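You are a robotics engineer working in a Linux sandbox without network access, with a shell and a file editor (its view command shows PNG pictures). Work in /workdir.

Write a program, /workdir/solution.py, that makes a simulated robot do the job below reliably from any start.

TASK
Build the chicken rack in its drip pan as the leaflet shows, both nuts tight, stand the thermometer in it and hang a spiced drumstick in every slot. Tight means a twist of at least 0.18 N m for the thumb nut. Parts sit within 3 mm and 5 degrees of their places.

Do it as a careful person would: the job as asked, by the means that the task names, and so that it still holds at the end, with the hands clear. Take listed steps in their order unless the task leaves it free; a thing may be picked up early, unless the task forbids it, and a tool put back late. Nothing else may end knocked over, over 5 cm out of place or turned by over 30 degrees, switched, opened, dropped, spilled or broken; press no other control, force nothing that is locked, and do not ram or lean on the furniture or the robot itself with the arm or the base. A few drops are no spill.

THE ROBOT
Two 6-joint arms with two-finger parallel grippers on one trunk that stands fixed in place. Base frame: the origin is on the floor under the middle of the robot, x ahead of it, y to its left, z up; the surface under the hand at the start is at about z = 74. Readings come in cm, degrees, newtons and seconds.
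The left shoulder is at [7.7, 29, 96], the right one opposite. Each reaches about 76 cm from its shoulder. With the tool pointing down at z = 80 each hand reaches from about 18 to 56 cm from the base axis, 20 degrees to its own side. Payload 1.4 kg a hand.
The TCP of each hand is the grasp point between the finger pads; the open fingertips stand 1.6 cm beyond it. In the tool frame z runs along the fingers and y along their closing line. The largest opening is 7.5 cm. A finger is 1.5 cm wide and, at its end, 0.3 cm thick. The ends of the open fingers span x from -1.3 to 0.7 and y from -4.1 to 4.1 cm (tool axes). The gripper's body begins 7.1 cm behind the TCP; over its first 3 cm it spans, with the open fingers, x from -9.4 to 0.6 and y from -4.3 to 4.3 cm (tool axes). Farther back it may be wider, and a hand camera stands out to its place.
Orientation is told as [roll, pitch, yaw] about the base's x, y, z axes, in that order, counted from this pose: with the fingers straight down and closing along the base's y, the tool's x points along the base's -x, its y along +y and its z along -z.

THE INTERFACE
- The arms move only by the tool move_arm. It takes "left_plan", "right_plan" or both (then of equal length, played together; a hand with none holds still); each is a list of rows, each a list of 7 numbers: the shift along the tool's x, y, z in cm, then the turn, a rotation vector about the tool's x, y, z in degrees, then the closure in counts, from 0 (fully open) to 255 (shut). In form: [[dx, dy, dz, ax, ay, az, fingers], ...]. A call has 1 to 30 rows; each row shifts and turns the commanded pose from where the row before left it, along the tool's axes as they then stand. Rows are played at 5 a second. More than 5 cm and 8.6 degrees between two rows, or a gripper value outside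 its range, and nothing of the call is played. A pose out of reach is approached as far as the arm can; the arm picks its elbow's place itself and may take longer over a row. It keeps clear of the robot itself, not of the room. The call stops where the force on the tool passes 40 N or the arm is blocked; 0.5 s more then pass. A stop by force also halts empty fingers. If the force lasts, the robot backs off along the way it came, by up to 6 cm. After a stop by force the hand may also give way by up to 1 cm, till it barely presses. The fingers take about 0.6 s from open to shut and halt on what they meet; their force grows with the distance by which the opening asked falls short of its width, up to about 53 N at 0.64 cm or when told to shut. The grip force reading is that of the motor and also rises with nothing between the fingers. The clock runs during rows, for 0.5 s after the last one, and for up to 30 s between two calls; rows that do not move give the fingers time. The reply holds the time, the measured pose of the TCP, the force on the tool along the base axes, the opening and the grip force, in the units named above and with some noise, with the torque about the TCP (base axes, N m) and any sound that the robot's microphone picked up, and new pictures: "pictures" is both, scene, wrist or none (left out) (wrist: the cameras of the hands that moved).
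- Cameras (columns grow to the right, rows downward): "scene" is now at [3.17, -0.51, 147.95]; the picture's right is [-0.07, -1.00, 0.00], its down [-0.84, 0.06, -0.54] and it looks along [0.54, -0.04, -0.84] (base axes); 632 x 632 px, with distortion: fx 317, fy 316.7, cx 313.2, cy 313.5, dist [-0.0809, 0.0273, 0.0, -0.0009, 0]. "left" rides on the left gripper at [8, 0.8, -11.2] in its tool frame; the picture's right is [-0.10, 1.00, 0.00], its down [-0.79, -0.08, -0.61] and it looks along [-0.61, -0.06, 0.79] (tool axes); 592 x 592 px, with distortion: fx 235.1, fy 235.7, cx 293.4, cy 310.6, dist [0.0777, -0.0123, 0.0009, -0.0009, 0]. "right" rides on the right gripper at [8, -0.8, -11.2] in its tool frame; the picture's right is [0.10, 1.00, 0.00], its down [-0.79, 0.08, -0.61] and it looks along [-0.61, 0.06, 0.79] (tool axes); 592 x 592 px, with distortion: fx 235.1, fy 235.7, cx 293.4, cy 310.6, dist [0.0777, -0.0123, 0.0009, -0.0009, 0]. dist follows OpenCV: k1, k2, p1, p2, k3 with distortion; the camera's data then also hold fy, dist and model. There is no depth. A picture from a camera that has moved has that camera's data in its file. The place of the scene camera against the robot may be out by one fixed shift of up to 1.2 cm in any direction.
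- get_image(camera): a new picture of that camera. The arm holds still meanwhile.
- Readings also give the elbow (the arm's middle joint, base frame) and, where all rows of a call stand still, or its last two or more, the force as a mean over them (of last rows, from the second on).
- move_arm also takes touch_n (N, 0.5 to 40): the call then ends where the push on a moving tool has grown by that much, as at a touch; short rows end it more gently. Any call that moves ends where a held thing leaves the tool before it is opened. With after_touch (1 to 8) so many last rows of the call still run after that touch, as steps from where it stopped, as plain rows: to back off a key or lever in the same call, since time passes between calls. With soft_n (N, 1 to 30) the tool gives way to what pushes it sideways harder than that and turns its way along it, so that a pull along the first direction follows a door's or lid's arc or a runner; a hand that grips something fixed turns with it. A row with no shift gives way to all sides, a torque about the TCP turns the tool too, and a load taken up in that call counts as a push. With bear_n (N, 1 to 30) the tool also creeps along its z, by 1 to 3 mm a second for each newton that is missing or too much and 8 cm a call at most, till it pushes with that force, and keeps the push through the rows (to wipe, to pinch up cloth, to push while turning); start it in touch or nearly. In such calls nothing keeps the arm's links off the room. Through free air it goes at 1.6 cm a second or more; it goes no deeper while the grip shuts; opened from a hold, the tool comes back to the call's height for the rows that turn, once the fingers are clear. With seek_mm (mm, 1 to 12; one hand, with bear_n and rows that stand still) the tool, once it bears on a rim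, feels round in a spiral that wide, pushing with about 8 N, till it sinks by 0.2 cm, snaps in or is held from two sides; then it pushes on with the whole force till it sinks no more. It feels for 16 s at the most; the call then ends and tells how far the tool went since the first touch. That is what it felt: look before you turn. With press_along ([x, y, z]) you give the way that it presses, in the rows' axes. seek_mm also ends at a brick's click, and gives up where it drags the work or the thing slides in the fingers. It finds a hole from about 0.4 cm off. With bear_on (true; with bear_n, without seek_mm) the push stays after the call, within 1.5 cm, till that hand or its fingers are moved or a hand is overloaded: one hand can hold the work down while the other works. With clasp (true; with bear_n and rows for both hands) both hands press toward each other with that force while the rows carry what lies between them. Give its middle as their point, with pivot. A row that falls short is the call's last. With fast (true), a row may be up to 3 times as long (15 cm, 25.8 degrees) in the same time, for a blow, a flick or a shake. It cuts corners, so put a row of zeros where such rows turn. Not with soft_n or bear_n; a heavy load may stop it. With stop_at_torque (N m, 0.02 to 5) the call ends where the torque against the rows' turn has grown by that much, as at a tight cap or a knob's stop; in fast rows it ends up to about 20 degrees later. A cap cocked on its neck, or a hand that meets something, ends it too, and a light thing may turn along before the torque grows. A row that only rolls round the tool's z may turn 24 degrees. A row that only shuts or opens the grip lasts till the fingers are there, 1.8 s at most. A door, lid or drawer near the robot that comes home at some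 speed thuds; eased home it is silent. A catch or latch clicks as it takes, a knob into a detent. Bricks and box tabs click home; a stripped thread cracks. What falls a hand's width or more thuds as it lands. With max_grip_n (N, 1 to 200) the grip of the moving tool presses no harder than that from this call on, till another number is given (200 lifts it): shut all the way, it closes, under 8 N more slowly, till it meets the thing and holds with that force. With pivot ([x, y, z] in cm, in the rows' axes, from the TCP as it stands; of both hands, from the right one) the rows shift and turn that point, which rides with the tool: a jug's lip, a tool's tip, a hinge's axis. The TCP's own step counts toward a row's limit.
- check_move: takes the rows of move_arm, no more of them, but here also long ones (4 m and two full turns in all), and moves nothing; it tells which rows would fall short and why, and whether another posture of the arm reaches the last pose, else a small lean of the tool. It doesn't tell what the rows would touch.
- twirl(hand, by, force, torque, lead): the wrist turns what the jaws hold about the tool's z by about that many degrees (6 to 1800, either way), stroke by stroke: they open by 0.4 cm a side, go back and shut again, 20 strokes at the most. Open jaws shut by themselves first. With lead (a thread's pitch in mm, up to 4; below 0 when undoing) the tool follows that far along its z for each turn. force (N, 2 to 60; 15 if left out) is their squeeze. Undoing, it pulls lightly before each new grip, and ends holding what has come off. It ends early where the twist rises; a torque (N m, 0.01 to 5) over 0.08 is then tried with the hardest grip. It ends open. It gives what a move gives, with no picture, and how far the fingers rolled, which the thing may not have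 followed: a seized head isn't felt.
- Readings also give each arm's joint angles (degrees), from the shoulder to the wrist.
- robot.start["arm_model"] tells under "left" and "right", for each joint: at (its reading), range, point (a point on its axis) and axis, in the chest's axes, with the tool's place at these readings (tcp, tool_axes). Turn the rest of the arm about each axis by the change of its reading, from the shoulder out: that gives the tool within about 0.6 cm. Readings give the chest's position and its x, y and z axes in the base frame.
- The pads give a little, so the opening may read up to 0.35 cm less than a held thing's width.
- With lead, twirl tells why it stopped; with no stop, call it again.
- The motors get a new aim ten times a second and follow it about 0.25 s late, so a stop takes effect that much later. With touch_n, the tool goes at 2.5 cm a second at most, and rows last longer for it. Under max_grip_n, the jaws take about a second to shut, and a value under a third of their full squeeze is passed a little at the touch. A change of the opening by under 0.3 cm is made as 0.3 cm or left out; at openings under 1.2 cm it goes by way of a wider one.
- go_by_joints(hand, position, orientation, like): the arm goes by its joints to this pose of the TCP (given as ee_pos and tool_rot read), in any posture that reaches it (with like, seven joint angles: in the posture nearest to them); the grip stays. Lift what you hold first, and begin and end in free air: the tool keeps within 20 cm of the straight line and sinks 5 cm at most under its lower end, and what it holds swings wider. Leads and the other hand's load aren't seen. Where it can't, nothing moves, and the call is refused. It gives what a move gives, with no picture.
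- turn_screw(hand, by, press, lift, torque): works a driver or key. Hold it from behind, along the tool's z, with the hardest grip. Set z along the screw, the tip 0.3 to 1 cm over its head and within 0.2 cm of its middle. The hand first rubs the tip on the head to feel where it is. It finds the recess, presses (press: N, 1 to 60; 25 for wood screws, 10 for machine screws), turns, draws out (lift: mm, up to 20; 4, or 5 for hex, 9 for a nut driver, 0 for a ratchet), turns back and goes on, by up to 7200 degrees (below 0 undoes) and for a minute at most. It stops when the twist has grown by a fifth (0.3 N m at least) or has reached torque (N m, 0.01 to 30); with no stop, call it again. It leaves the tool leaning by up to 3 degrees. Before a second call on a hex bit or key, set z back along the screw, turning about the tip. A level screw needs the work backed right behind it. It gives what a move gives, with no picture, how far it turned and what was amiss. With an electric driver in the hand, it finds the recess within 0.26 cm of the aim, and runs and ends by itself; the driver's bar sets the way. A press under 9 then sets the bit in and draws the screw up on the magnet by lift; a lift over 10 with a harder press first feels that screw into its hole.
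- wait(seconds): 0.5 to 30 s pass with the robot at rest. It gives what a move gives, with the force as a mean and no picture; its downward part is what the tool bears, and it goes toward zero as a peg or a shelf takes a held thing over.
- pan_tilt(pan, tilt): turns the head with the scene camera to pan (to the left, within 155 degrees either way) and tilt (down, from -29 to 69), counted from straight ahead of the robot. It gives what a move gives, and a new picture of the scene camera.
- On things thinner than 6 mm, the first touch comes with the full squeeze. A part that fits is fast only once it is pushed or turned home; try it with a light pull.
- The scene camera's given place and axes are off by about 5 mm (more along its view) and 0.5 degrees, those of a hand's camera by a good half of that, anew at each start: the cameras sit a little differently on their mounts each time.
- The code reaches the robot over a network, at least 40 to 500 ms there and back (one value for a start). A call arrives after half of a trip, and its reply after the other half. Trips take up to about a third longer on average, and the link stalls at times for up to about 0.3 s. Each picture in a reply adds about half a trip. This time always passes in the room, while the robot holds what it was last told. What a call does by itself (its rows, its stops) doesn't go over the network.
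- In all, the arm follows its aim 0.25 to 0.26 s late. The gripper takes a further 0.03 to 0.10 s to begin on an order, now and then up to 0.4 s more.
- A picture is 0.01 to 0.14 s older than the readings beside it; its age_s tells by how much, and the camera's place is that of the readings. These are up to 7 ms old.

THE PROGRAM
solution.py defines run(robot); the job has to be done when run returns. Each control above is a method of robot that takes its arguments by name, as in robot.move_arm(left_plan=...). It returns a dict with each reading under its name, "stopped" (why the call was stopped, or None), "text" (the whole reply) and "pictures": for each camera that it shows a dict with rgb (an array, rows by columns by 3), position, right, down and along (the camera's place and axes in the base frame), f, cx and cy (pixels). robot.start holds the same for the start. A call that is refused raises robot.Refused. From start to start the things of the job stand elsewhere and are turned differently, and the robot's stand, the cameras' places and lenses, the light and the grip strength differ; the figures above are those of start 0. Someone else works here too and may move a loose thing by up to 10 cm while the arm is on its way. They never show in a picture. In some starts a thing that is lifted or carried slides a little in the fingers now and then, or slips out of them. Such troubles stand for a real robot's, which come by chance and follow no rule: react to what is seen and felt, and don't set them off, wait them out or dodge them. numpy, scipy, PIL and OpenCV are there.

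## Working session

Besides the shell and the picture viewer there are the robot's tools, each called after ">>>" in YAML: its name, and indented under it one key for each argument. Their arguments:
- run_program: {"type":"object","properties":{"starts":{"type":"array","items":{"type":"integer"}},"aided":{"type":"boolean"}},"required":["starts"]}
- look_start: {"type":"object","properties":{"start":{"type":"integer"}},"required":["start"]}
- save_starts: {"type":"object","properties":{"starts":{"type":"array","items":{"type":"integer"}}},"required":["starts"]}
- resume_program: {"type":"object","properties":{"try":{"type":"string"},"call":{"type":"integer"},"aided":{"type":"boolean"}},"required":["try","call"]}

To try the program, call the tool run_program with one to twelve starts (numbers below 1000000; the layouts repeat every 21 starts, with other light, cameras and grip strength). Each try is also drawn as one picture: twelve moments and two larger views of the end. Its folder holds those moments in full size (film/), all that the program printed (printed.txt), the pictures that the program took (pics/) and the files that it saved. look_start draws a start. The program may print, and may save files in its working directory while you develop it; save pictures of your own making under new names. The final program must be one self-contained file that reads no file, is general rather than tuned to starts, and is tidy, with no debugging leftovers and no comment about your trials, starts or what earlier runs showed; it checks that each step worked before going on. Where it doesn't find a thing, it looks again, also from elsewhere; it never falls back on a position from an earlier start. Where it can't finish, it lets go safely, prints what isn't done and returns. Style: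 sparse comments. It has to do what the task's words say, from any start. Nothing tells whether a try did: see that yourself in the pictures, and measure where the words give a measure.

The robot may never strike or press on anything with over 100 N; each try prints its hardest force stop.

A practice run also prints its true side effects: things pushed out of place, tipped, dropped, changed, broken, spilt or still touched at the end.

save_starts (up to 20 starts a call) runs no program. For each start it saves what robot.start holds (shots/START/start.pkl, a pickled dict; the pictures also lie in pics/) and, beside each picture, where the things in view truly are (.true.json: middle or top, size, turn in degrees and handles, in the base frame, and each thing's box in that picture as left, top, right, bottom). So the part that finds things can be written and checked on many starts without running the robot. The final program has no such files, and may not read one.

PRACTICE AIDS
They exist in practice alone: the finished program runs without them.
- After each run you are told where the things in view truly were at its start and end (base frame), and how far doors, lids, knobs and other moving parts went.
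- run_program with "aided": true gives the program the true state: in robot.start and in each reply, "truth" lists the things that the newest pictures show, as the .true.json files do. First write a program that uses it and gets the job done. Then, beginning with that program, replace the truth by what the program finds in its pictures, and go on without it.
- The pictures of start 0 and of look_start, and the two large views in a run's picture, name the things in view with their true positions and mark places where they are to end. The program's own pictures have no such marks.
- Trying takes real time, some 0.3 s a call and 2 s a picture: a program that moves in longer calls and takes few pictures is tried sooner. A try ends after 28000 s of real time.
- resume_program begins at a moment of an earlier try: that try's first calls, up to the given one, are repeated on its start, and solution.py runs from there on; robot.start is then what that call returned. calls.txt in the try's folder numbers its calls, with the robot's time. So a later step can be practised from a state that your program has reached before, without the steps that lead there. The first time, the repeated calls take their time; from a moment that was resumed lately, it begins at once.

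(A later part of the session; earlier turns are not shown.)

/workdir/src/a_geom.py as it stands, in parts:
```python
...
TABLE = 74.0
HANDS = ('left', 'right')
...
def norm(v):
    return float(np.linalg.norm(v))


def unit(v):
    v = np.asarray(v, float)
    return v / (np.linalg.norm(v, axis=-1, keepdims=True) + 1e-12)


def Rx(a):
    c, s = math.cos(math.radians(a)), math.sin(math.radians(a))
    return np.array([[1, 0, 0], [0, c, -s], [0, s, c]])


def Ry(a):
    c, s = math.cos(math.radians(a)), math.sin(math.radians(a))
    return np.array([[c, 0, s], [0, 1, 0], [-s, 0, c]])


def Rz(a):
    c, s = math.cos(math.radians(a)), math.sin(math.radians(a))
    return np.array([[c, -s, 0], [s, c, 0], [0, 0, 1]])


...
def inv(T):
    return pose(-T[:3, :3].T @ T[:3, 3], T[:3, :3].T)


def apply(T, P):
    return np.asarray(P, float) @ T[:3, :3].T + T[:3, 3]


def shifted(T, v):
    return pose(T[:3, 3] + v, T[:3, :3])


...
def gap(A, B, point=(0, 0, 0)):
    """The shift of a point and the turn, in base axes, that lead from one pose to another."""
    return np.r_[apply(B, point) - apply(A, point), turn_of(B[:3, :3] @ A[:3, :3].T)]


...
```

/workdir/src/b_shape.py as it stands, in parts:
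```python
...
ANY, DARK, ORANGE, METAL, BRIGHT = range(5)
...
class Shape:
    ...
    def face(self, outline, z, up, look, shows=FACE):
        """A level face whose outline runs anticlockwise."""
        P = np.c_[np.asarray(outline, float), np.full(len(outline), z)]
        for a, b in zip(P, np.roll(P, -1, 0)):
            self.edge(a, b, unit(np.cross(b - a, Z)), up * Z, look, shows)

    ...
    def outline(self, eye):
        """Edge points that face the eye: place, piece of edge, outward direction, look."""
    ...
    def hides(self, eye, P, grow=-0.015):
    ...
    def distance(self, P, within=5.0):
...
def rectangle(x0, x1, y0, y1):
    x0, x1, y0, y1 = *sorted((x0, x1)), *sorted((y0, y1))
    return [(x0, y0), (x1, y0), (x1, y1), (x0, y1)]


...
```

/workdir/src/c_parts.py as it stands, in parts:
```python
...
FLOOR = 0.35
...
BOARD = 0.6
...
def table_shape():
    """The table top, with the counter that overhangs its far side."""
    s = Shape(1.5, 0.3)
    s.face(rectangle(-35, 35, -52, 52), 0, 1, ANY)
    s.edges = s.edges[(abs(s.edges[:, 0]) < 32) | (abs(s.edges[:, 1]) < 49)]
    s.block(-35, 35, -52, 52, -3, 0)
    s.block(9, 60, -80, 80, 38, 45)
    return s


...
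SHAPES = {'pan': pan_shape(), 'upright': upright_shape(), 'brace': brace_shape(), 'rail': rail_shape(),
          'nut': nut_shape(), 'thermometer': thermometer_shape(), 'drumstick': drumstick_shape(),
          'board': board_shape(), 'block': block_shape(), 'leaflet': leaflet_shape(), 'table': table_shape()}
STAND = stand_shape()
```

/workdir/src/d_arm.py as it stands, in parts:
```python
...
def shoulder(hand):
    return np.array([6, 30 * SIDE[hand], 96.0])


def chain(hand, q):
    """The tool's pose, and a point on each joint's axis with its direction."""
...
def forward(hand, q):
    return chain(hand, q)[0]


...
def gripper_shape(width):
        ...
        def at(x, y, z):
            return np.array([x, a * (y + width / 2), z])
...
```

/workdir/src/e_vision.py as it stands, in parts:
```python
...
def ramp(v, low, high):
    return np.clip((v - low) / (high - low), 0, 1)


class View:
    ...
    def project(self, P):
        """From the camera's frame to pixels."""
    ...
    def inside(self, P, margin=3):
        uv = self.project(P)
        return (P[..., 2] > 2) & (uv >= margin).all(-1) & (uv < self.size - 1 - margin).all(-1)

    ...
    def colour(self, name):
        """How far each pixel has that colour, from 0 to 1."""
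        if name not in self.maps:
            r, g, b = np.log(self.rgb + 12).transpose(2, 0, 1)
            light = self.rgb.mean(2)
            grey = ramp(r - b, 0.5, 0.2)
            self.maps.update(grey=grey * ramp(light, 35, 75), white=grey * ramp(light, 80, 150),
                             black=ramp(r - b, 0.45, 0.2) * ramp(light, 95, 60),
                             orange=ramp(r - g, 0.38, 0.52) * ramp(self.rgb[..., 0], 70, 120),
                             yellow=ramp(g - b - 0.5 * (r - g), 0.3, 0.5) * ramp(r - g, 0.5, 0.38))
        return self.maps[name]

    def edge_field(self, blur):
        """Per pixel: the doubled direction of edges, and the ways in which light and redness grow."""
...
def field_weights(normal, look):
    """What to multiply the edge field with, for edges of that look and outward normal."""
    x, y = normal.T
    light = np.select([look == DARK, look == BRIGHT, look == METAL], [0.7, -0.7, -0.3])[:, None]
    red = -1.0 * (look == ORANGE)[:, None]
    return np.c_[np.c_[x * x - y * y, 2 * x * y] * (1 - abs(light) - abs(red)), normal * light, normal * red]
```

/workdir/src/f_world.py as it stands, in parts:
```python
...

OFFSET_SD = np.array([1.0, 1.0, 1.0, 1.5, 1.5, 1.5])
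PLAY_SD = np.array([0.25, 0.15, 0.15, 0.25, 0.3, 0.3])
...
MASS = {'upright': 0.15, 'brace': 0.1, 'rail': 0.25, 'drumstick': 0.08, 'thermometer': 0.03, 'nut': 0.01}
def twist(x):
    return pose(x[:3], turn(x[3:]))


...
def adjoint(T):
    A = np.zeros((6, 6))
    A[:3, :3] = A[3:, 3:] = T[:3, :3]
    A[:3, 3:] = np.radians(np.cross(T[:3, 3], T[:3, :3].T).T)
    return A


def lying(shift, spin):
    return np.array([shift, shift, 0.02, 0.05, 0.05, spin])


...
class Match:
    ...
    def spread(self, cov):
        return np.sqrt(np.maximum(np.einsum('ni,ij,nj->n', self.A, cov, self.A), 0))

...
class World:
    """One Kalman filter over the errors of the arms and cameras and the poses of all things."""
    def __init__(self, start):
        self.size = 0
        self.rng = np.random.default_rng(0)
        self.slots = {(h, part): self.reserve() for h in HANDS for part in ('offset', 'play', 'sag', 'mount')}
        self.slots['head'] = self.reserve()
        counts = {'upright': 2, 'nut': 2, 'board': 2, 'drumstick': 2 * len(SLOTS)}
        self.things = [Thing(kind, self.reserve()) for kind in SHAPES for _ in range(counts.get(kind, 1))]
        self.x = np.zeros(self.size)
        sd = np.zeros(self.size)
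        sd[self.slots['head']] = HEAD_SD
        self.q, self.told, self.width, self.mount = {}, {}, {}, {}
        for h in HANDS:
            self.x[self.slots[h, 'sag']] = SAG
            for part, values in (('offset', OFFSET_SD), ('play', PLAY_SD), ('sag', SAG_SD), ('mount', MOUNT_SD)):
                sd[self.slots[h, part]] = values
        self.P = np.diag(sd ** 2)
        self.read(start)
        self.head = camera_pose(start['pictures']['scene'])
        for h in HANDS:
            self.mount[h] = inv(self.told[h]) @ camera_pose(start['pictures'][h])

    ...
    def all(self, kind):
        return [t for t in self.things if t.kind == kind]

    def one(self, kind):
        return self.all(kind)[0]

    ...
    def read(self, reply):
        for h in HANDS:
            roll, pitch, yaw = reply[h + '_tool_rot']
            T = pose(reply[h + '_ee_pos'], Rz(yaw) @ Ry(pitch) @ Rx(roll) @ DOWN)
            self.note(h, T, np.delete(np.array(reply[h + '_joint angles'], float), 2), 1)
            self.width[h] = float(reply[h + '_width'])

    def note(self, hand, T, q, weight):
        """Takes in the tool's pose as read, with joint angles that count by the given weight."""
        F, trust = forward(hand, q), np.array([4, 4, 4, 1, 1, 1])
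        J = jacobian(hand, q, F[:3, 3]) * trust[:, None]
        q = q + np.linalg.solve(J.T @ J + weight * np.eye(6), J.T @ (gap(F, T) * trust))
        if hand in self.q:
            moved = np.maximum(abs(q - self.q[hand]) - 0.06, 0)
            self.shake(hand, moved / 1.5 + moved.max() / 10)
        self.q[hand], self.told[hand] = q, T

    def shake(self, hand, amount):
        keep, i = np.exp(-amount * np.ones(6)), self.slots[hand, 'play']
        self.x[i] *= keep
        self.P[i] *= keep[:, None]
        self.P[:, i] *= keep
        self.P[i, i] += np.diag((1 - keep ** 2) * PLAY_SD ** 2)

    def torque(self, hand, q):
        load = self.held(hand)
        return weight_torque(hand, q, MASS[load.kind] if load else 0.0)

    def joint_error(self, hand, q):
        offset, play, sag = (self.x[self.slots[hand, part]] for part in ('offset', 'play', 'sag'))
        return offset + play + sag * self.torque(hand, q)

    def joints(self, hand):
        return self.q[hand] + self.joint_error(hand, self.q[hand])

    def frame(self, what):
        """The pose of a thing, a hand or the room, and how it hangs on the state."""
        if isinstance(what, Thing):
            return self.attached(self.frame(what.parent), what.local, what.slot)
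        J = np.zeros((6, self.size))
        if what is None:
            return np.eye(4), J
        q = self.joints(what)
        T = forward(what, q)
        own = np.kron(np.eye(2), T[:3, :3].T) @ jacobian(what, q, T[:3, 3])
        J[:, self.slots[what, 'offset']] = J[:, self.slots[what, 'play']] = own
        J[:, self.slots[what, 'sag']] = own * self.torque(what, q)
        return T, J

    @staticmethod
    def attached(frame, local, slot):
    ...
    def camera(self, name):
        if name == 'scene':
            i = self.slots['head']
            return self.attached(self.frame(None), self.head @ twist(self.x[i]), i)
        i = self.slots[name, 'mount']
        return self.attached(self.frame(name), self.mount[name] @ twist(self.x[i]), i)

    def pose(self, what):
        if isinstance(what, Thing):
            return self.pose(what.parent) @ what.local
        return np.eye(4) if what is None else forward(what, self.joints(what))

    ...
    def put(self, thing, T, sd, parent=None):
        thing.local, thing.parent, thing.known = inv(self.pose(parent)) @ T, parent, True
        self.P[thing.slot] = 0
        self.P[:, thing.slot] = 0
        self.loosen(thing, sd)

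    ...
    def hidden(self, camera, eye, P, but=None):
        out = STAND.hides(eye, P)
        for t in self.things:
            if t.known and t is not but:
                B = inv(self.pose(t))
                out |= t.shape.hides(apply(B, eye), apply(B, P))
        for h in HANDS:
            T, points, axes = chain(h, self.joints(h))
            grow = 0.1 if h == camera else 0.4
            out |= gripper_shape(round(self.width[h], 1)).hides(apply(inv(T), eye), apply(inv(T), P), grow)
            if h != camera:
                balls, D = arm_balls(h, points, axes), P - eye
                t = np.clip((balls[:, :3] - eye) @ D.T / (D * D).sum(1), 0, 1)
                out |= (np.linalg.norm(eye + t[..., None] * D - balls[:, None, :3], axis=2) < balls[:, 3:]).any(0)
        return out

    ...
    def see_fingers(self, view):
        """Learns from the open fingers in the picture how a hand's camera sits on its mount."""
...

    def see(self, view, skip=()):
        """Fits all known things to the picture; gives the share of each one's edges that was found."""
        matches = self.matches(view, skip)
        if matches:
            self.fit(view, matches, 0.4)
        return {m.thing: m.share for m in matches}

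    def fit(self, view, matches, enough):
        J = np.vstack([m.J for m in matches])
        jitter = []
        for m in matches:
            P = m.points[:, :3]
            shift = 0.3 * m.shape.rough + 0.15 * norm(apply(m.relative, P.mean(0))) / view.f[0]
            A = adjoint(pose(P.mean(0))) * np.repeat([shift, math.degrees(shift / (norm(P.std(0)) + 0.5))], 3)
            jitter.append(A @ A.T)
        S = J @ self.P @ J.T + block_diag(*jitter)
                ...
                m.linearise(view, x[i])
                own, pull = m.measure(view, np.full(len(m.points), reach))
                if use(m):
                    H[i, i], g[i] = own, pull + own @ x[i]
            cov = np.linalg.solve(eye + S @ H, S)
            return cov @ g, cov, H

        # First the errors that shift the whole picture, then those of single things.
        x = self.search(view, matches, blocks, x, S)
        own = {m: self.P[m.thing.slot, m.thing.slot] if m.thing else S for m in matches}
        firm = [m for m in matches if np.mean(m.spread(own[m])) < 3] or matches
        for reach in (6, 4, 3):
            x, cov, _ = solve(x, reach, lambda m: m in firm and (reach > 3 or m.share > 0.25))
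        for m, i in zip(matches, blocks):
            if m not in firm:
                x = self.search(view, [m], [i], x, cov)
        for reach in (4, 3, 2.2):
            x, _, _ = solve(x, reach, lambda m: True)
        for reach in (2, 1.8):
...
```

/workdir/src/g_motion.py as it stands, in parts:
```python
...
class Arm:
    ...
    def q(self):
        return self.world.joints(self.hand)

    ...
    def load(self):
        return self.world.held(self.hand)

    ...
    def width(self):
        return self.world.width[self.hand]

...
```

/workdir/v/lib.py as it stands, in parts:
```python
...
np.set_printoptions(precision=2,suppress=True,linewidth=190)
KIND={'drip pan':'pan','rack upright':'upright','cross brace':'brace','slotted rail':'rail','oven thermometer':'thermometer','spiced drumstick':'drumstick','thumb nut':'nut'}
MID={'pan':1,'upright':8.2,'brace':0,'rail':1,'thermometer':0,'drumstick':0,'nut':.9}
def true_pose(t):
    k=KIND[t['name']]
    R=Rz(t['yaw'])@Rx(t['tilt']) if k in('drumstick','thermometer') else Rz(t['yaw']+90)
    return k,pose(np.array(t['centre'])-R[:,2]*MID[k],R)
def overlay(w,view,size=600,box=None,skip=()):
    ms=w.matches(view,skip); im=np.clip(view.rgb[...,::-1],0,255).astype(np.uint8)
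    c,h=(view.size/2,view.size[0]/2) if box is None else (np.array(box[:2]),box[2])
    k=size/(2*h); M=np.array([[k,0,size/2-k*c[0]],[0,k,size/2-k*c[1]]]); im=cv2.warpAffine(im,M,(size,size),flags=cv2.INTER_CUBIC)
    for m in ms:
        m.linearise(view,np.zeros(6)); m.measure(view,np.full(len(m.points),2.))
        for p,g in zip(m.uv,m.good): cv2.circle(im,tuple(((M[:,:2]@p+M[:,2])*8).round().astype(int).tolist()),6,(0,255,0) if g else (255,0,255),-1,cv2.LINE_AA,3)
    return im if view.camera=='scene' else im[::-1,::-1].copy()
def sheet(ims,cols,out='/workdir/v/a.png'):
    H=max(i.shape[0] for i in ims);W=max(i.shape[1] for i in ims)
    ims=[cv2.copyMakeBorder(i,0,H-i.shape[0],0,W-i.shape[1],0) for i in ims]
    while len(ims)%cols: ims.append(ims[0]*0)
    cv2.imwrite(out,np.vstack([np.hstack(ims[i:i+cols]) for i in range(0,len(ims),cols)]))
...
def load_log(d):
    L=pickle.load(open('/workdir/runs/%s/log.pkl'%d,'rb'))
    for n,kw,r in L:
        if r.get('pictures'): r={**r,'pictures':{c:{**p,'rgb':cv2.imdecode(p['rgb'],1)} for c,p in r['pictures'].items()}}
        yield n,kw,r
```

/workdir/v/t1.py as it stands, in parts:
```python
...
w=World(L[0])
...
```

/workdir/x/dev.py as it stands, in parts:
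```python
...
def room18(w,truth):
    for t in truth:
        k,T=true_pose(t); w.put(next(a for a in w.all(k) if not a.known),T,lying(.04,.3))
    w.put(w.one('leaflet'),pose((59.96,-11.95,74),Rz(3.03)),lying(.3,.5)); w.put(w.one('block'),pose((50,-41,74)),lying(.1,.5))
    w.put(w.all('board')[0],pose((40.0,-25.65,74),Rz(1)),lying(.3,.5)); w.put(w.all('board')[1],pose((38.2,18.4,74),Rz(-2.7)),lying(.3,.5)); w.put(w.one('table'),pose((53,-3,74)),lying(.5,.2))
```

```bash
cd /workdir; python - <<'E'
p='/workdir/src/f_world.py'; s=open(p).read()
s=s.replace(s[s.index('OFFSET_SD ='):s.index('HEAD_SD')],'''PLAY_SD = np.array([0.06, 0.06, 0.07, 0.12, 0.12, 0.1])
SLACK = np.array([0.15, 0.08, 0.06, 0.07, 0.1, 0.08])
ARM_ERRORS = {
    'offset': (0, [1.0, 1.0, 1.0, 1.8, 1.8, 1.8]),
    'play': (0, PLAY_SD),
    'slack': (SLACK, 0.7 * SLACK),
    'sag': ([0, 0.04, 0.05, 0.5, 0.5, 0], [0, 0.04, 0.05, 0.3, 0.3, 0]),
    'base': (0, [0.5, 0.5, 0.4, 0.6, 0.6, 0.1]),
    'mount': (0, [0.2, 0.2, 0.35, 0.25, 0.25, 0.25]),
}
''')
s=s.replace("for part in ('offset', 'play', 'sag', 'mount')}","for part in ARM_ERRORS}")
s=s.replace(s[s.index("        for h in HANDS:\n            self.x[self.slots[h, 'sag']]"):s.index("        self.P = np.diag")],'''        self.side = {h: np.zeros(6) for h in HANDS}
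        for h in HANDS:
            for part, prior in ARM_ERRORS.items():
                self.x[self.slots[h, part]], sd[self.slots[h, part]] = prior
''')
s=s.replace("""            self.note(h, T, np.delete(np.array(reply[h + '_joint angles'], float), 2), 1)""","""            self.note(h, T, np.delete(np.array(reply[h + '_joint angles'], float), 2), 0.3)""")
s=s.replace("""            self.shake(hand, moved / 1.5 + moved.max() / 10)
""","""            self.shake(hand, moved / 3 + moved.max() / 15)
            self.side[hand] = np.clip(self.side[hand] + (q - self.q[hand]) / (SLACK + 0.05), -1, 1)
""")
s=s.replace(s[s.index("    def joint_error("):s.index("    def joints(")],'''    def error(self, hand, part):
        return self.x[self.slots[hand, part]]

    def joint_error(self, hand, q, side=None):
        return (self.error(hand, 'offset') + self.error(hand, 'play') + self.error(hand, 'sag') * self.torque(hand, q)
                - self.error(hand, 'slack') * (self.side[hand] if side is None else side))

    def base(self, hand):
        return pose(shoulder(hand)) @ twist(self.error(hand, 'base')) @ pose(-shoulder(hand))

''')
s=s.replace("""        return T, J

    @staticmethod""","""        J[:, self.slots[what, 'slack']] = -own * self.side[what]
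        J[:, self.slots[what, 'base']] = adjoint(inv(T) @ pose(shoulder(what)))
        return self.base(what) @ T, J

    @staticmethod""")
s=s.replace("return np.eye(4) if what is None else forward(what, self.joints(what))","return np.eye(4) if what is None else self.base(what) @ forward(what, self.joints(what))")
s=s.replace("""            T, points, axes = chain(h, self.joints(h))
            grow""","""            T, (_, points, axes) = self.pose(h), chain(h, self.joints(h))
            grow""")
open(p,'w').write(s)
E
cd v; cat > t4.py <<'E'
from lib import *
exec(open('../x/dev.py').read())
for s in (18,39):
    L=list(load_log(f'009_start{s}')); w=World(L[0][2]); room18(w,L[0][2]['truth']); I={h:[] for h in HANDS}
    for h in HANDS: w.see_fingers(View(h,L[0][2]['pictures'][h])); print(w.error(h,'mount'))
    for n,kw,r in L[1:]:
        if n=='move_arm': w.read(r); continue
        h=kw['camera']; v=View(h,r['pictures'][h]); w.note(h,v.told@inv(w.mount[h]),w.q[h],.1); A=w.pose(h)
        sh=w.see(v); I[h].append(gap(A,w.pose(h)))
    for h in HANDS:
        print(h,'inn',np.linalg.norm(np.array(I[h])[:8,:3],axis=1),np.std(I[h][8:],0))
        for k in ('offset','slack','sag','base','mount'): i=w.slots[h,k]; print('  ',k,w.x[i],np.sqrt(np.diag(w.P))[i])
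E
python t4.py; python - <<'E'
from lib import *
ims=[]
for s in range(20):
    d=pickle.load(open(f'../shots/{s}/start.pkl','rb')); v=View('scene',d['pictures']['scene'])
    c=v.project(apply(inv(v.told),[45,-3,74])).astype(int); im=cv2.copyMakeBorder(np.clip(v.rgb[...,::-1],0,255).astype(np.uint8),300,300,300,300,0)
    ims.append(cv2.resize(im[c[1]+200:c[1]+390,c[0]+80:c[0]+520],None,fx=.85,fy=.85))
sheet(ims,4)
E
```

```text
[ 0.08  0.01 -0.06  0.05  0.05 -0.11]
[-0.05  0.06  0.26 -0.05 -0.07 -0.04]
left inn [0.78 0.1  0.34 0.1  0.14 0.09 0.04 0.05] [0.03 0.05 0.04 0.1  0.09 0.06]
   offset [-0.44  0.12 -0.04 -0.79 -1.15 -0.54] [0.11 0.18 0.18 0.15 0.05 0.2 ]
   slack [0.21 0.09 0.08 0.06 0.13 0.07] [0.02 0.02 0.02 0.03 0.03 0.02]
   sag [0.   0.05 0.01 0.62 0.75 0.  ] [0.   0.01 0.04 0.09 0.19 0.  ]
   base [-0.36  0.01 -0.07 -0.01 -0.73  0.  ] [0.03 0.03 0.08 0.05 0.07 0.1 ]
   mount [ 0.11  0.09 -0.13  0.09  0.09 -0.16] [0.04 0.01 0.02 0.03 0.12 0.15]
right inn [0.76 0.3  0.32 0.06 0.07 0.12 0.04 0.06] [0.03 0.02 0.02 0.05 0.08 0.03]
   offset [-0.33 -0.12  0.1   1.36 -0.71  0.47] [0.11 0.19 0.18 0.12 0.05 0.2 ]
   slack [0.22 0.1  0.08 0.08 0.06 0.08] [0.02 0.03 0.03 0.03 0.03 0.03]
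   sag [0.   0.04 0.07 0.54 0.79 0.  ] [0.   0.01 0.04 0.09 0.17 0.  ]
   base [ 0.73 -0.02 -0.28  0.06 -0.72 -0.  ] [0.03 0.03 0.07 0.06 0.08 0.1 ]
   mount [ 0.02  0.09  0.15 -0.23 -0.29 -0.11] [0.04 0.01 0.03 0.04 0.12 0.15]
[-0.1   0.14  0.33 -0.12 -0.01  0.  ]
[ 0.09 -0.11  0.1  -0.02  0.07  0.12]
left inn [0.76 0.11 0.34 0.06 0.15 0.09 0.04 0.08] [0.04 0.04 0.03 0.09 0.1  0.05]
   offset [-0.42  0.16 -0.03 -0.88 -1.11 -0.5 ] [0.11 0.17 0.18 0.15 0.05 0.2 ]
   slack [0.2  0.11 0.09 0.06 0.12 0.07] [0.02 0.02 0.02 0.03 0.03 0.02]
   sag [0.   0.05 0.02 0.58 0.7  0.  ] [0.   0.01 0.04 0.09 0.19 0.  ]
   base [-0.35  0.05 -0.07 -0.01 -0.73  0.  ] [0.03 0.03 0.08 0.05 0.07 0.1 ]
   mount [-0.09  0.18  0.27 -0.21  0.09 -0.  ] [0.04 0.01 0.02 0.03 0.12 0.15]
right inn [0.68 0.3  0.18 0.04 0.08 0.07 0.06 0.04] [0.03 0.02 0.02 0.07 0.07 0.04]
   offset [-0.32  0.04  0.15  1.23 -0.7   0.46] [0.11 0.19 0.18 0.12 0.05 0.2 ]
   slack [0.22 0.08 0.04 0.04 0.06 0.06] [0.02 0.02 0.02 0.03 0.03 0.03]
   sag [0.   0.04 0.06 0.52 0.69 0.  ] [0.   0.01 0.04 0.09 0.18 0.  ]
   base [ 0.71 -0.03 -0.23  0.1  -0.77 -0.  ] [0.03 0.03 0.07 0.06 0.08 0.1 ]
   mount [ 0.14 -0.1   0.01 -0.13 -0.15  0.12] [0.04 0.01 0.03 0.04 0.13 0.15]
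```

View /workdir/v/a.png

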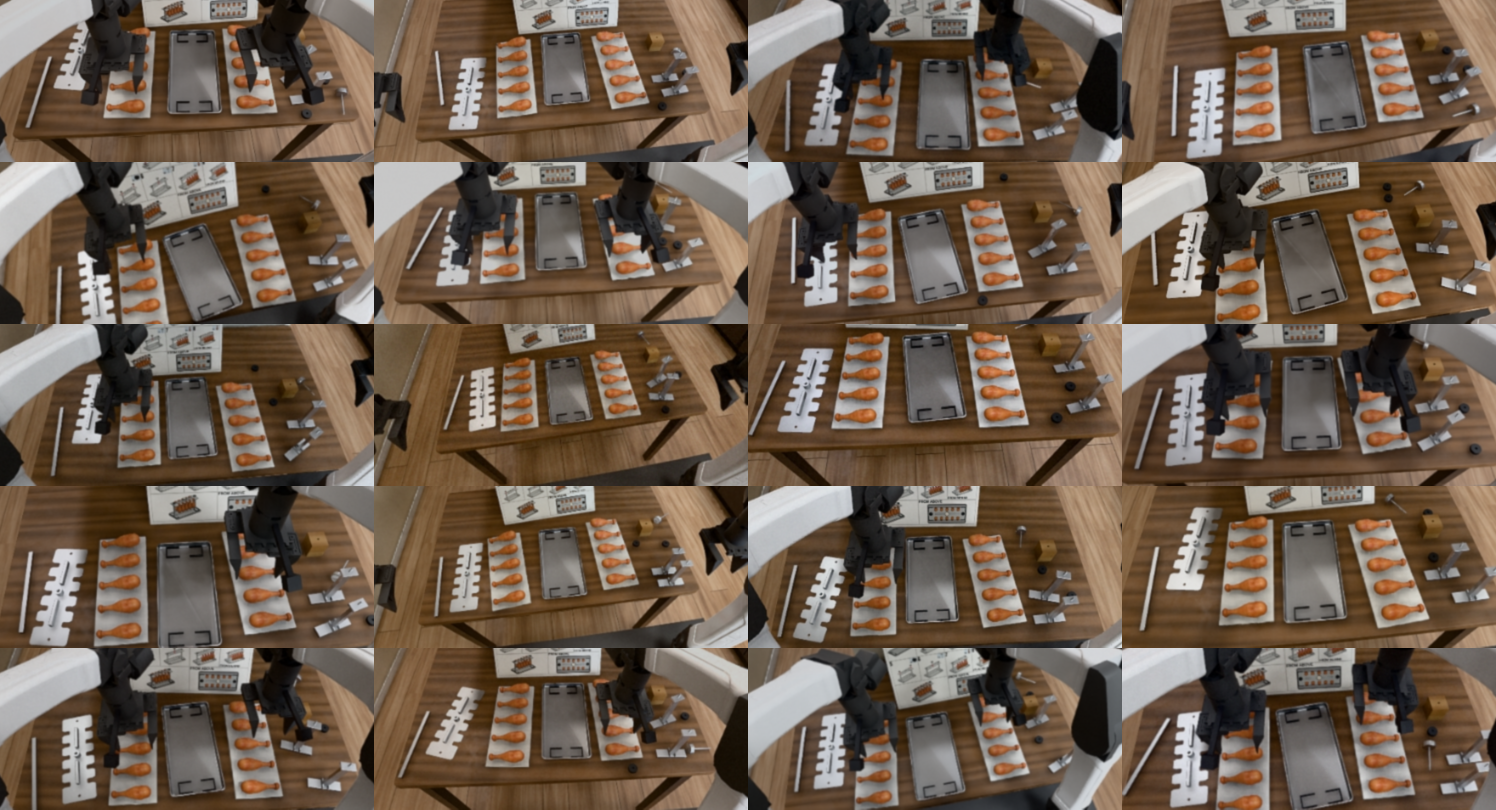

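```bash
cd /workdir/v; python - <<'E'
from lib import *
ims=[]
for s in (1,3,7,9,11,17):
    d=pickle.load(open(f'../shots/{s}/start.pkl','rb')); v=View('scene',d['pictures']['scene'])
    c=v.project(apply(inv(v.told),[45,-3,74])).astype(int)
    m=v.colour('grey')[...,None]*[200,200,200]+v.colour('black')[...,None]*[255,0,0]+v.colour('orange')[...,None]*[0,0,255]+v.colour('yellow')[...,None]*[0,255,0]
    im=cv2.copyMakeBorder(np.clip(m,0,255).astype(np.uint8),300,300,300,300,0)
    ims.append(cv2.resize(im[c[1]+200:c[1]+390,c[0]+80:c[0]+520],None,fx=1.4,fy=1.4))
    L=np.log(v.rgb+12)
    for t in json.load(open(f'../shots/{s}/pics/000_scene.true.json'))['things'][-1:]:
        k,T=true_pose(t); uv=v.project(apply(inv(v.told)@T,[[0,0,-3],[0,0,0],[0,-1.5,12]])); print(s,v.at(v.rgb,uv).round().tolist(),-np.diff(v.at(L,uv)).ravel())
sheet(ims,2)
E
```

```text
1 [[196.0, 126.0, 85.0], [207.0, 137.0, 95.0], [94.0, 67.0, 44.0]] [0.41 0.35 0.39 0.33 0.3  0.34]
3 [[182.0, 105.0, 62.0], [145.0, 89.0, 51.0], [79.0, 52.0, 27.0]] [0.51 0.46 0.44 0.46 0.34 0.49]
7 [[167.0, 88.0, 46.0], [191.0, 109.0, 53.0], [63.0, 39.0, 12.0]] [0.58 0.55 0.52 0.62 0.38 0.77]
9 [[158.0, 89.0, 48.0], [190.0, 118.0, 72.0], [80.0, 51.0, 21.0]] [0.52 0.52 0.44 0.43 0.38 0.65]
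11 [[28.0, 27.0, 30.0], [24.0, 22.0, 23.0], [8.0, 8.0, 12.0]] [ 0.01 -0.07  0.07 -0.04  0.   -0.16]
17 [[152.0, 96.0, 63.0], [85.0, 65.0, 47.0], [27.0, 22.0, 18.0]] [0.42 0.36 0.23 0.26 0.15 0.1 ]
```

View /workdir/v/a.png

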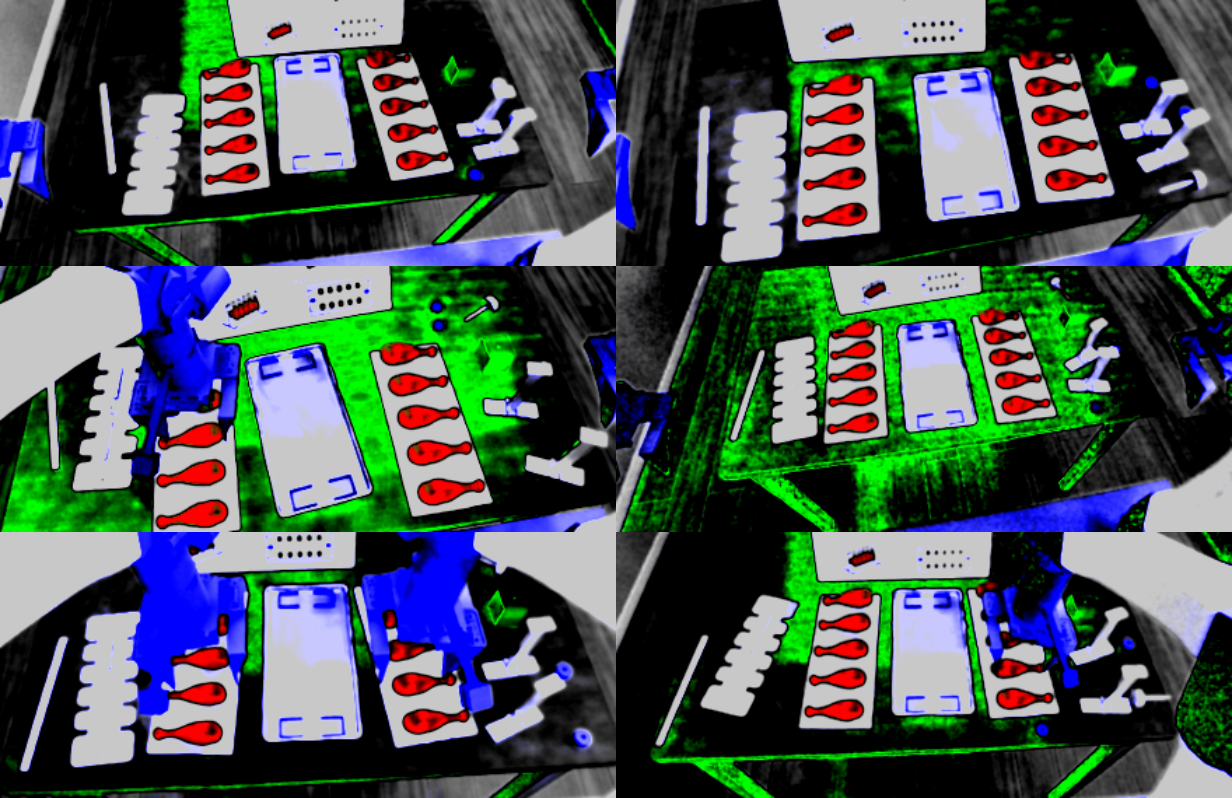

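```bash
cd /workdir; [ -f src/g_motion.py ] && mv src/g_motion.py src/h_motion.py; python - <<'E'
p='/workdir/src/e_vision.py'; s=open(p).read()
s=s.replace(s[s.index("            grey = ramp(r - b"):s.index("        return self.maps[name]\n\n    def edge_field")],'''            warmth = r - b
            around = cv2.GaussianBlur(np.dstack([warmth, g, np.ones_like(g)])[::4, ::4]
                                      * ((warmth > 0.3) & (r - g < 0.42))[::4, ::4, None] + np.float32([6e-4, 4e-3, 1e-3]), (0, 0), 9)
            around = cv2.resize(around[..., :2] / around[..., 2:], tuple(self.size))
            plain = ramp(warmth / around[..., 0], 0.72, 0.35)
            self.maps.update(grey=plain * ramp(light, 35, 70), black=plain * ramp(light, 95, 60),
                             orange=ramp(r - g, 0.33, 0.45) * ramp(self.rgb[..., 0], 85, 130),
                             pine=(1 - plain) * ramp(g - around[..., 1], 0.05, 0.25) * ramp(r - g, 0.46, 0.38))
            self.maps['laden'] = np.maximum(ramp(self.rgb[..., 0], 90, 135), self.maps['orange'])
''')
open(p,'w').write(s)
p='/workdir/src/f_world.py'; s=open(p).read()
s=s.replace('''    def see(self, view, skip=()):''','''    def see(self, view, skip=(), search=True):''').replace("self.fit(view, matches, 0.4)","self.fit(view, matches, 0.4, search)")
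s=s.replace("def fit(self, view, matches, enough):","def fit(self, view, matches, enough, search=True):")
s=s.replace("        x = self.search(view, matches, blocks, x, S)\n","        x = self.search(view, matches, blocks, x, S) if search else x\n")
s=s.replace("if np.mean(m.spread(own[m])) < 3]","if not search or np.mean(m.spread(own[m])) < 3]")
open(p,'w').write(s)
p='/workdir/src/c_parts.py'; s=open(p).read()
s=s.replace("s.face(rectangle(-35, 35, -52, 52), 0, 1, ANY)","s.face(rectangle(-35, 35, -52, 52), 0, 1, ANY)")
open(p,'w').write(s)
E
cat > src/g_find.py <<'E'

# ---------------------------------------------------------------- finding things

# For each kind: its colour, the turn after which it looks the same, and the ways in which it can lie.
KINDS = {
    'table': (None, 0, [pose()]),
    'leaflet': ('grey', 60, [pose()]),
    'board': ('laden', 180, [pose()]),
    'drumstick': ('orange', 360, [pose(1.9 * Z, Rx(96))]),
    'pan': ('grey', 180, [pose()]),
    'rail': ('grey', 180, [pose()]),
    'brace': ('grey', 180, [pose(0.6 * Z)]),
    'upright': ('grey', 180, [pose(), pose(1.4 * Z, Ry(91.3)), pose(1.4 * Z, Ry(-91.3))]),
    'block': ('pine', 90, [pose()]),
    'thermometer': ('grey', 360, [pose(1.8 * Z, Rx(90)), pose(1.1 * Z, Rx(77)), pose(4.15 * Z, Rx(180))]),
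    'nut': ('black', 0, [pose(), pose(1.8 * Z, Rx(180))]),
}


class Template:
    """Points on, just inside and just outside the outline of a shape, as seen from one side."""

    def __init__(self, shape, T, view, C, count):
        self.view, self.to_camera, self.origin = view, inv(C), T[:3, 3]
        eye = apply(inv(T), C[:3, 3])
        E = shape.outline(eye)
        total = np.cumsum(np.linalg.norm(E[:, 3:6], axis=1))
        E = E[np.searchsorted(total, (np.arange(count) + 0.5) / count * total[-1])]
        P = E[:, :3]
        across = unit(np.cross(E[:, 3:6], eye - P))
        across *= np.where((across * E[:, 6:9]).sum(1) < 0, -1, 1)[:, None]
        middles = (P + np.roll(P, count // 3, 0))[::2] / 2
        probes = np.r_[P + 0.6 * across, P - 1.0 * across, P - 0.5 * across, middles]
        on = np.split(shape.hides(eye, 3 * probes - 2 * eye), [count, 2 * count, 3 * count])
        inner = P - np.select(on[1:3], [0.5, 0.3], 0.16)[:, None] * across
        self.inner, self.outer = apply(T, np.r_[inner[~on[0]], middles[on[3]]]), apply(T, probes[:count][~on[0]])
        seen = ~shape.hides(eye, P)
        self.edges = apply(T, P[seen])
        piece = view.project(apply(inv(C) @ T, P + E[:, 3:6])) - view.project(apply(inv(C) @ T, P))
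        outward = view.project(apply(inv(C) @ T, P + 0.1 * across)) - view.project(apply(inv(C) @ T, P))
        normal = unit(piece[:, ::-1] * [1, -1])
        self.weights = field_weights(normal * np.sign((normal * outward).sum(1))[:, None], E[:, 9])[seen]

    def read(self, image, points, moves):
        """The picture's values at the points, for each move (x, y, turn) of the shape."""
        c, s = np.cos(np.radians(moves[:, 2:])), np.sin(np.radians(moves[:, 2:]))
        x, y, z = (points - self.origin).T
        P = np.stack([c * x - s * y + moves[:, :1], s * x + c * y + moves[:, 1:2], z + 0 * c], -1)
        return self.view.at(image, self.view.project(apply(self.to_camera, P + self.origin).astype(np.float32)))

    def contrast(self, image, moves):
        return self.read(image, self.inner, moves).mean(1) - self.read(image, self.outer, moves).mean(1)

    def sharpness(self, blur, moves):
        return (self.read(self.view.edge_field(blur), self.edges, moves) * self.weights).sum(2).mean(1)


class Finder:
    """Searches one picture for things that lie somewhere on the table."""

    def __init__(self, world, view):
        self.world, self.view = world, view
        self.camera = world.camera(view.camera)[0]

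    def ground(self, P):
        height = np.full(len(P), TABLE)
        for t in self.world.all('board') + self.world.all('pan'):
            if t.known:
                over = t.shape.distance(apply(inv(self.world.pose(t)), np.c_[P[:, :2], height * 0 + TABLE + 0.15]) * [1, 1, 0] + 0.15 * Z) < 0
                height[over] = TABLE + (BOARD if t.kind == 'board' else FLOOR)
        return height

    def unexplained(self, thing):
        """The map of the thing's colour, toned down where the robot or another thing accounts for it."""
        world, view, colour = self.world, self.view, KINDS[thing.kind][0]
        mask = np.zeros(view.rgb.shape[:2], np.uint8)
        alike = {'grey': ('grey', 'laden', 'orange', 'black'), 'black': ('black', 'grey'), 'orange': ('orange',),
                 'laden': ('laden',), 'pine': ('laden', 'orange')}[colour]
        bodies = [(t.shape, world.pose(t)) for t in world.things if t.known and t is not thing and (
            t.kind == 'leaflet' or KINDS[t.kind][0] in alike)]
        bodies += [(gripper_shape(round(world.width[h], 1)), world.pose(h)) for h in HANDS]
        for shape, T in bodies + [(STAND, pose())] * (view.camera == 'scene'):
            for solid in shape.solids[colour == 'black' and shape is SHAPES['pan']:]:
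                P = apply(inv(self.camera) @ T, solid[3])
                if P[:, 2].min() > 1:
                    hull = cv2.convexHull(view.project(P).round().astype(np.int32))
                    cv2.fillConvexPoly(mask, hull, 1)
                    cv2.polylines(mask, [hull], True, 1, 2)
        return np.where(mask, 0.2 * view.colour(colour), view.colour(colour))

    def search(self, thing, centre, radius, fallen=False, by_colour=True):
        """The likeliest poses, with their scores, best first."""
        colour, period, rests = KINDS[thing.kind]
        image = self.unexplained(thing) if colour and by_colour else None
        shape, table, rng = thing.shape, self.world.one('table'), self.world.rng
        step = 1.0 if shape.extent > 17 else 0.6
        line = np.arange(-radius, radius + 0.1, step)
        grid = np.array([(x, y, 0) for x in line for y in line if math.hypot(x, y) <= radius]) + [*centre[:2], TABLE]
        if table.known and thing is not table:
            grid = grid[table.shape.distance(apply(inv(table.local), grid - Z)) < 0.5]
        grid = grid[self.view.inside(apply(inv(self.camera), grid), -20)]
        if thing.kind in MASS:
            grid[:, 2] = self.ground(grid)
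        turn_step = min(20, 90 / shape.extent)
        rough = []
        for rest in rests[:None if fallen else 1] if len(grid) else ():
            for yaw in np.arange(-period / 2, period / 2 + 0.1, turn_step):
                T = pose(grid.mean(0), Rz(yaw)) @ rest
                template = Template(shape, T, self.view, self.camera, 48 if image is not None else 90)
                moves = (grid - grid.mean(0)) * [1, 1, 0]
                if image is not None:
                    moves = moves[template.read(image, template.inner[-1:], moves)[:, 0] > 0.15]
                    moves = moves[template.read(image, template.inner[::7], moves).mean(1) > 0.35]
                    scores = template.contrast(image, moves)
                else:
                    scores = template.sharpness(2.5, moves)
                for _ in range(12 if len(moves) else 0):
                    best = scores.argmax()
                    rough.append((scores[best], shifted(T, moves[best]), rest[2, 3]))
                    scores[np.linalg.norm(moves - moves[best], axis=1) < 2] = -1
        picked = []
        for score, T, height in sorted(rough, key=lambda r: -r[0]):
            if score > 0 and len(picked) < 16 and all(norm(gap(T, U) * np.repeat([1, 0.05], 3)) > 2.5 for U in picked):
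                T[2, 3] = height + (self.ground(T[None, :3, 3])[0] if thing.kind in MASS else TABLE)
                picked.append(T)
        found = []
        for T in picked:
            for scale in (1, 0.5, 0.2):
                template = Template(shape, T, self.view, self.camera, 110)
                moves = rng.normal(size=(60, 3)) * [step, step, 0.7 * turn_step * bool(period)] * scale
                moves[0] = 0
                scores = template.sharpness(2.5 if scale == 1 else 1.2, moves)
                scores = scores + template.contrast(image, moves) if image is not None else 2 * scores
                x, y, yaw = moves[scores.argmax()]
                T = pose(T[:3, 3] + [x, y, 0], Rz(yaw) @ T[:3, :3])
            found.append((scores.max(), T))
        return sorted(found, key=lambda f: -f[0])

E
cd v; cat > t7.py <<'E'
from lib import *
ims=[]
for s in map(int,sys.argv[1:]):
    d=pickle.load(open(f'../shots/{s}/start.pkl','rb')); w=World(d); v=View('scene',d['pictures']['scene']); F=Finder(w,v); t0=time.time(); out=[]
    tr=[true_pose(t) for t in json.load(open(f'../shots/{s}/pics/000_scene.true.json'))['things']]
    for k in KINDS:
        sc=[]
        if k=='drumstick':
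            f=F.search(w.one(k),(50,0),62); L=[]
            for a,T in f:
                if a>.4 and all(norm(T[:3,3]-U[:3,3])>4.5 for U in L) and len(L)<10: w.put(w.all(k)[len(L)],T,lying(1,4)); L.append(T); sc.append(a)
            out.append('dr%d %.2f'%(len(sc),min(sc))); continue
        for t in w.all(k):
            f=F.search(t,(58,0) if k=='table' else (50,0),25 if k=='table' else 62)
            if f and f[0][0]>.3: w.put(t,f[0][1],lying(1,4))
            e=min([norm(T[:3,3]-t.local[:3,3]) for kk,T in tr if kk==k],default=0)
            out.append('%s %.2f%s'%(k[:3],f[0][0] if f else 0,'(!%d)'%e if e>2.5 else ''))
    w.see(v,search=False)
    print(s,'%.0fs'%(time.time()-t0),' '.join(out))
    c=v.project(apply(inv(v.told),[47,-3,74])); im=overlay(w,v,620,(*c,v.f[0]*.72)); ims.append(im[170:470])
sheet(ims,2,'/workdir/v/a%s.png'%('' if sys.argv[1]!='0' else '0'))
E
export OMP_NUM_THREADS=1 OPENBLAS_NUM_THREADS=1; python t7.py 0 2 4 5 6 8 12 14 > /tmp/o1 & python t7.py 1 3 7 9 10 13 15 17; wait; cat /tmp/o1
```

```text
1 10s tab 0.42 lea 1.09 boa 1.20 boa 1.20 dr10 1.02 pan 1.20 rai 1.12 bra 1.37 upr 0.95 upr 0.90 blo 0.48 the 0.47(!45) nut 0.98 nut 0.37
3 9s tab 0.36 lea 1.15 boa 1.22 boa 1.22 dr10 1.20 pan 1.20 rai 1.07 bra 1.40 upr 1.01 upr 1.02 blo 0.40 the 0.88 nut 1.14 nut 0.53
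7 10s tab 0.38 lea 0.94 boa 1.21 boa 0.63 dr8 1.40 pan 1.03 rai 0.96 bra 1.06(!6) upr 0.89 upr 0.78 blo 0.56 the 0.85 nut 0.89 nut 0.82
9 8s tab 0.42 lea 1.14 boa 1.23 boa 1.18 dr10 1.06 pan 1.08 rai 1.15 bra 1.37 upr 1.04 upr 1.01 blo 0.36 the 0.57 nut 0.36 nut 0.35
10 9s tab 0.48 lea 1.22 boa 1.22 boa 1.20 dr10 1.27 pan 1.17 rai 1.24 bra 1.38 upr 0.83 upr 0.80 blo 0.36 the 0.83 nut 1.17 nut 1.15
13 9s tab 0.42 lea 1.18 boa 1.19 boa 1.17 dr10 1.02 pan 1.17 rai 1.21 bra 1.29 upr 0.88 upr 0.83 blo 0.41 the 0.99 nut 0.67 nut 0.31
15 10s tab 0.39 lea 1.20 boa 1.22 boa 1.21 dr10 1.30 pan 1.22 rai 1.22 bra 1.39 upr 1.10 upr 0.92 blo 0.58 the 0.92 nut 0.87 nut 0.55
17 10s tab 0.31 lea 1.14 boa 1.17 boa 0.76 dr8 0.85 pan 1.16 rai 1.17 bra 1.36 upr 1.10(!2) upr 0.95 blo 0.60 the 1.00 nut 0.99 nut 0.89
0 15s tab 0.28 lea 0.95 boa 0.78 boa 0.77 dr6 0.67 pan 1.18 rai 0.55 bra 1.37 upr 0.65 upr 0.39(!87) blo 0.65 the 0.86 nut 1.07 nut 0.82
2 15s tab 0.23 lea 0.97 boa 1.04 boa 0.90 dr7 1.12 pan 1.10 rai 0.92 bra 1.39 upr 0.99 upr 0.44(!16) blo 0.81 the 0.73(!12) nut 0.73 nut 0.73
4 17s tab 0.28 lea 0.79 boa 1.18 boa 1.02 dr9 1.10 pan 1.15 rai 1.03 bra 1.41 upr 1.00 upr 0.95 blo 0.41 the 0.59(!107) nut 0.94 nut 0.60
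5 11s tab 0.30 lea 0.83 boa 0.84 boa 0.48 dr4 1.13 pan 1.21 rai 0.49 bra 1.37 upr 0.99 upr 0.78 blo 0.74 the 0.66(!30) nut 1.08 nut 0.62
6 9s tab 0.31 lea 1.13 boa 1.21 boa 0.96 dr10 1.14 pan 1.18 rai 0.63 bra 1.08 upr 1.06 upr 0.94 blo 0.59 the 0.53(!33) nut 1.08 nut 0.97
8 15s tab 0.28 lea 0.75 boa 1.22 boa 0.89 dr8 1.07 pan 1.10 rai 0.64 bra 1.38 upr 0.93 upr 0.90 blo 0.43 the 0.63(!107) nut 0.92 nut 0.89
12 13s tab 0.23 lea 0.64 boa 1.19 boa 0.76 dr8 1.29 pan 1.16 rai 1.19 bra 1.39 upr 0.94 upr 0.89 blo 0.55 the 0.61 nut 1.07 nut 0.62
14 8s tab 0.35 lea 0.75 boa 1.23 boa 0.63 dr8 1.28 pan 1.10 rai 1.18 bra 1.38 upr 1.06 upr 1.09 blo 0.36 the 0.90 nut 1.04 nut 0.76
```

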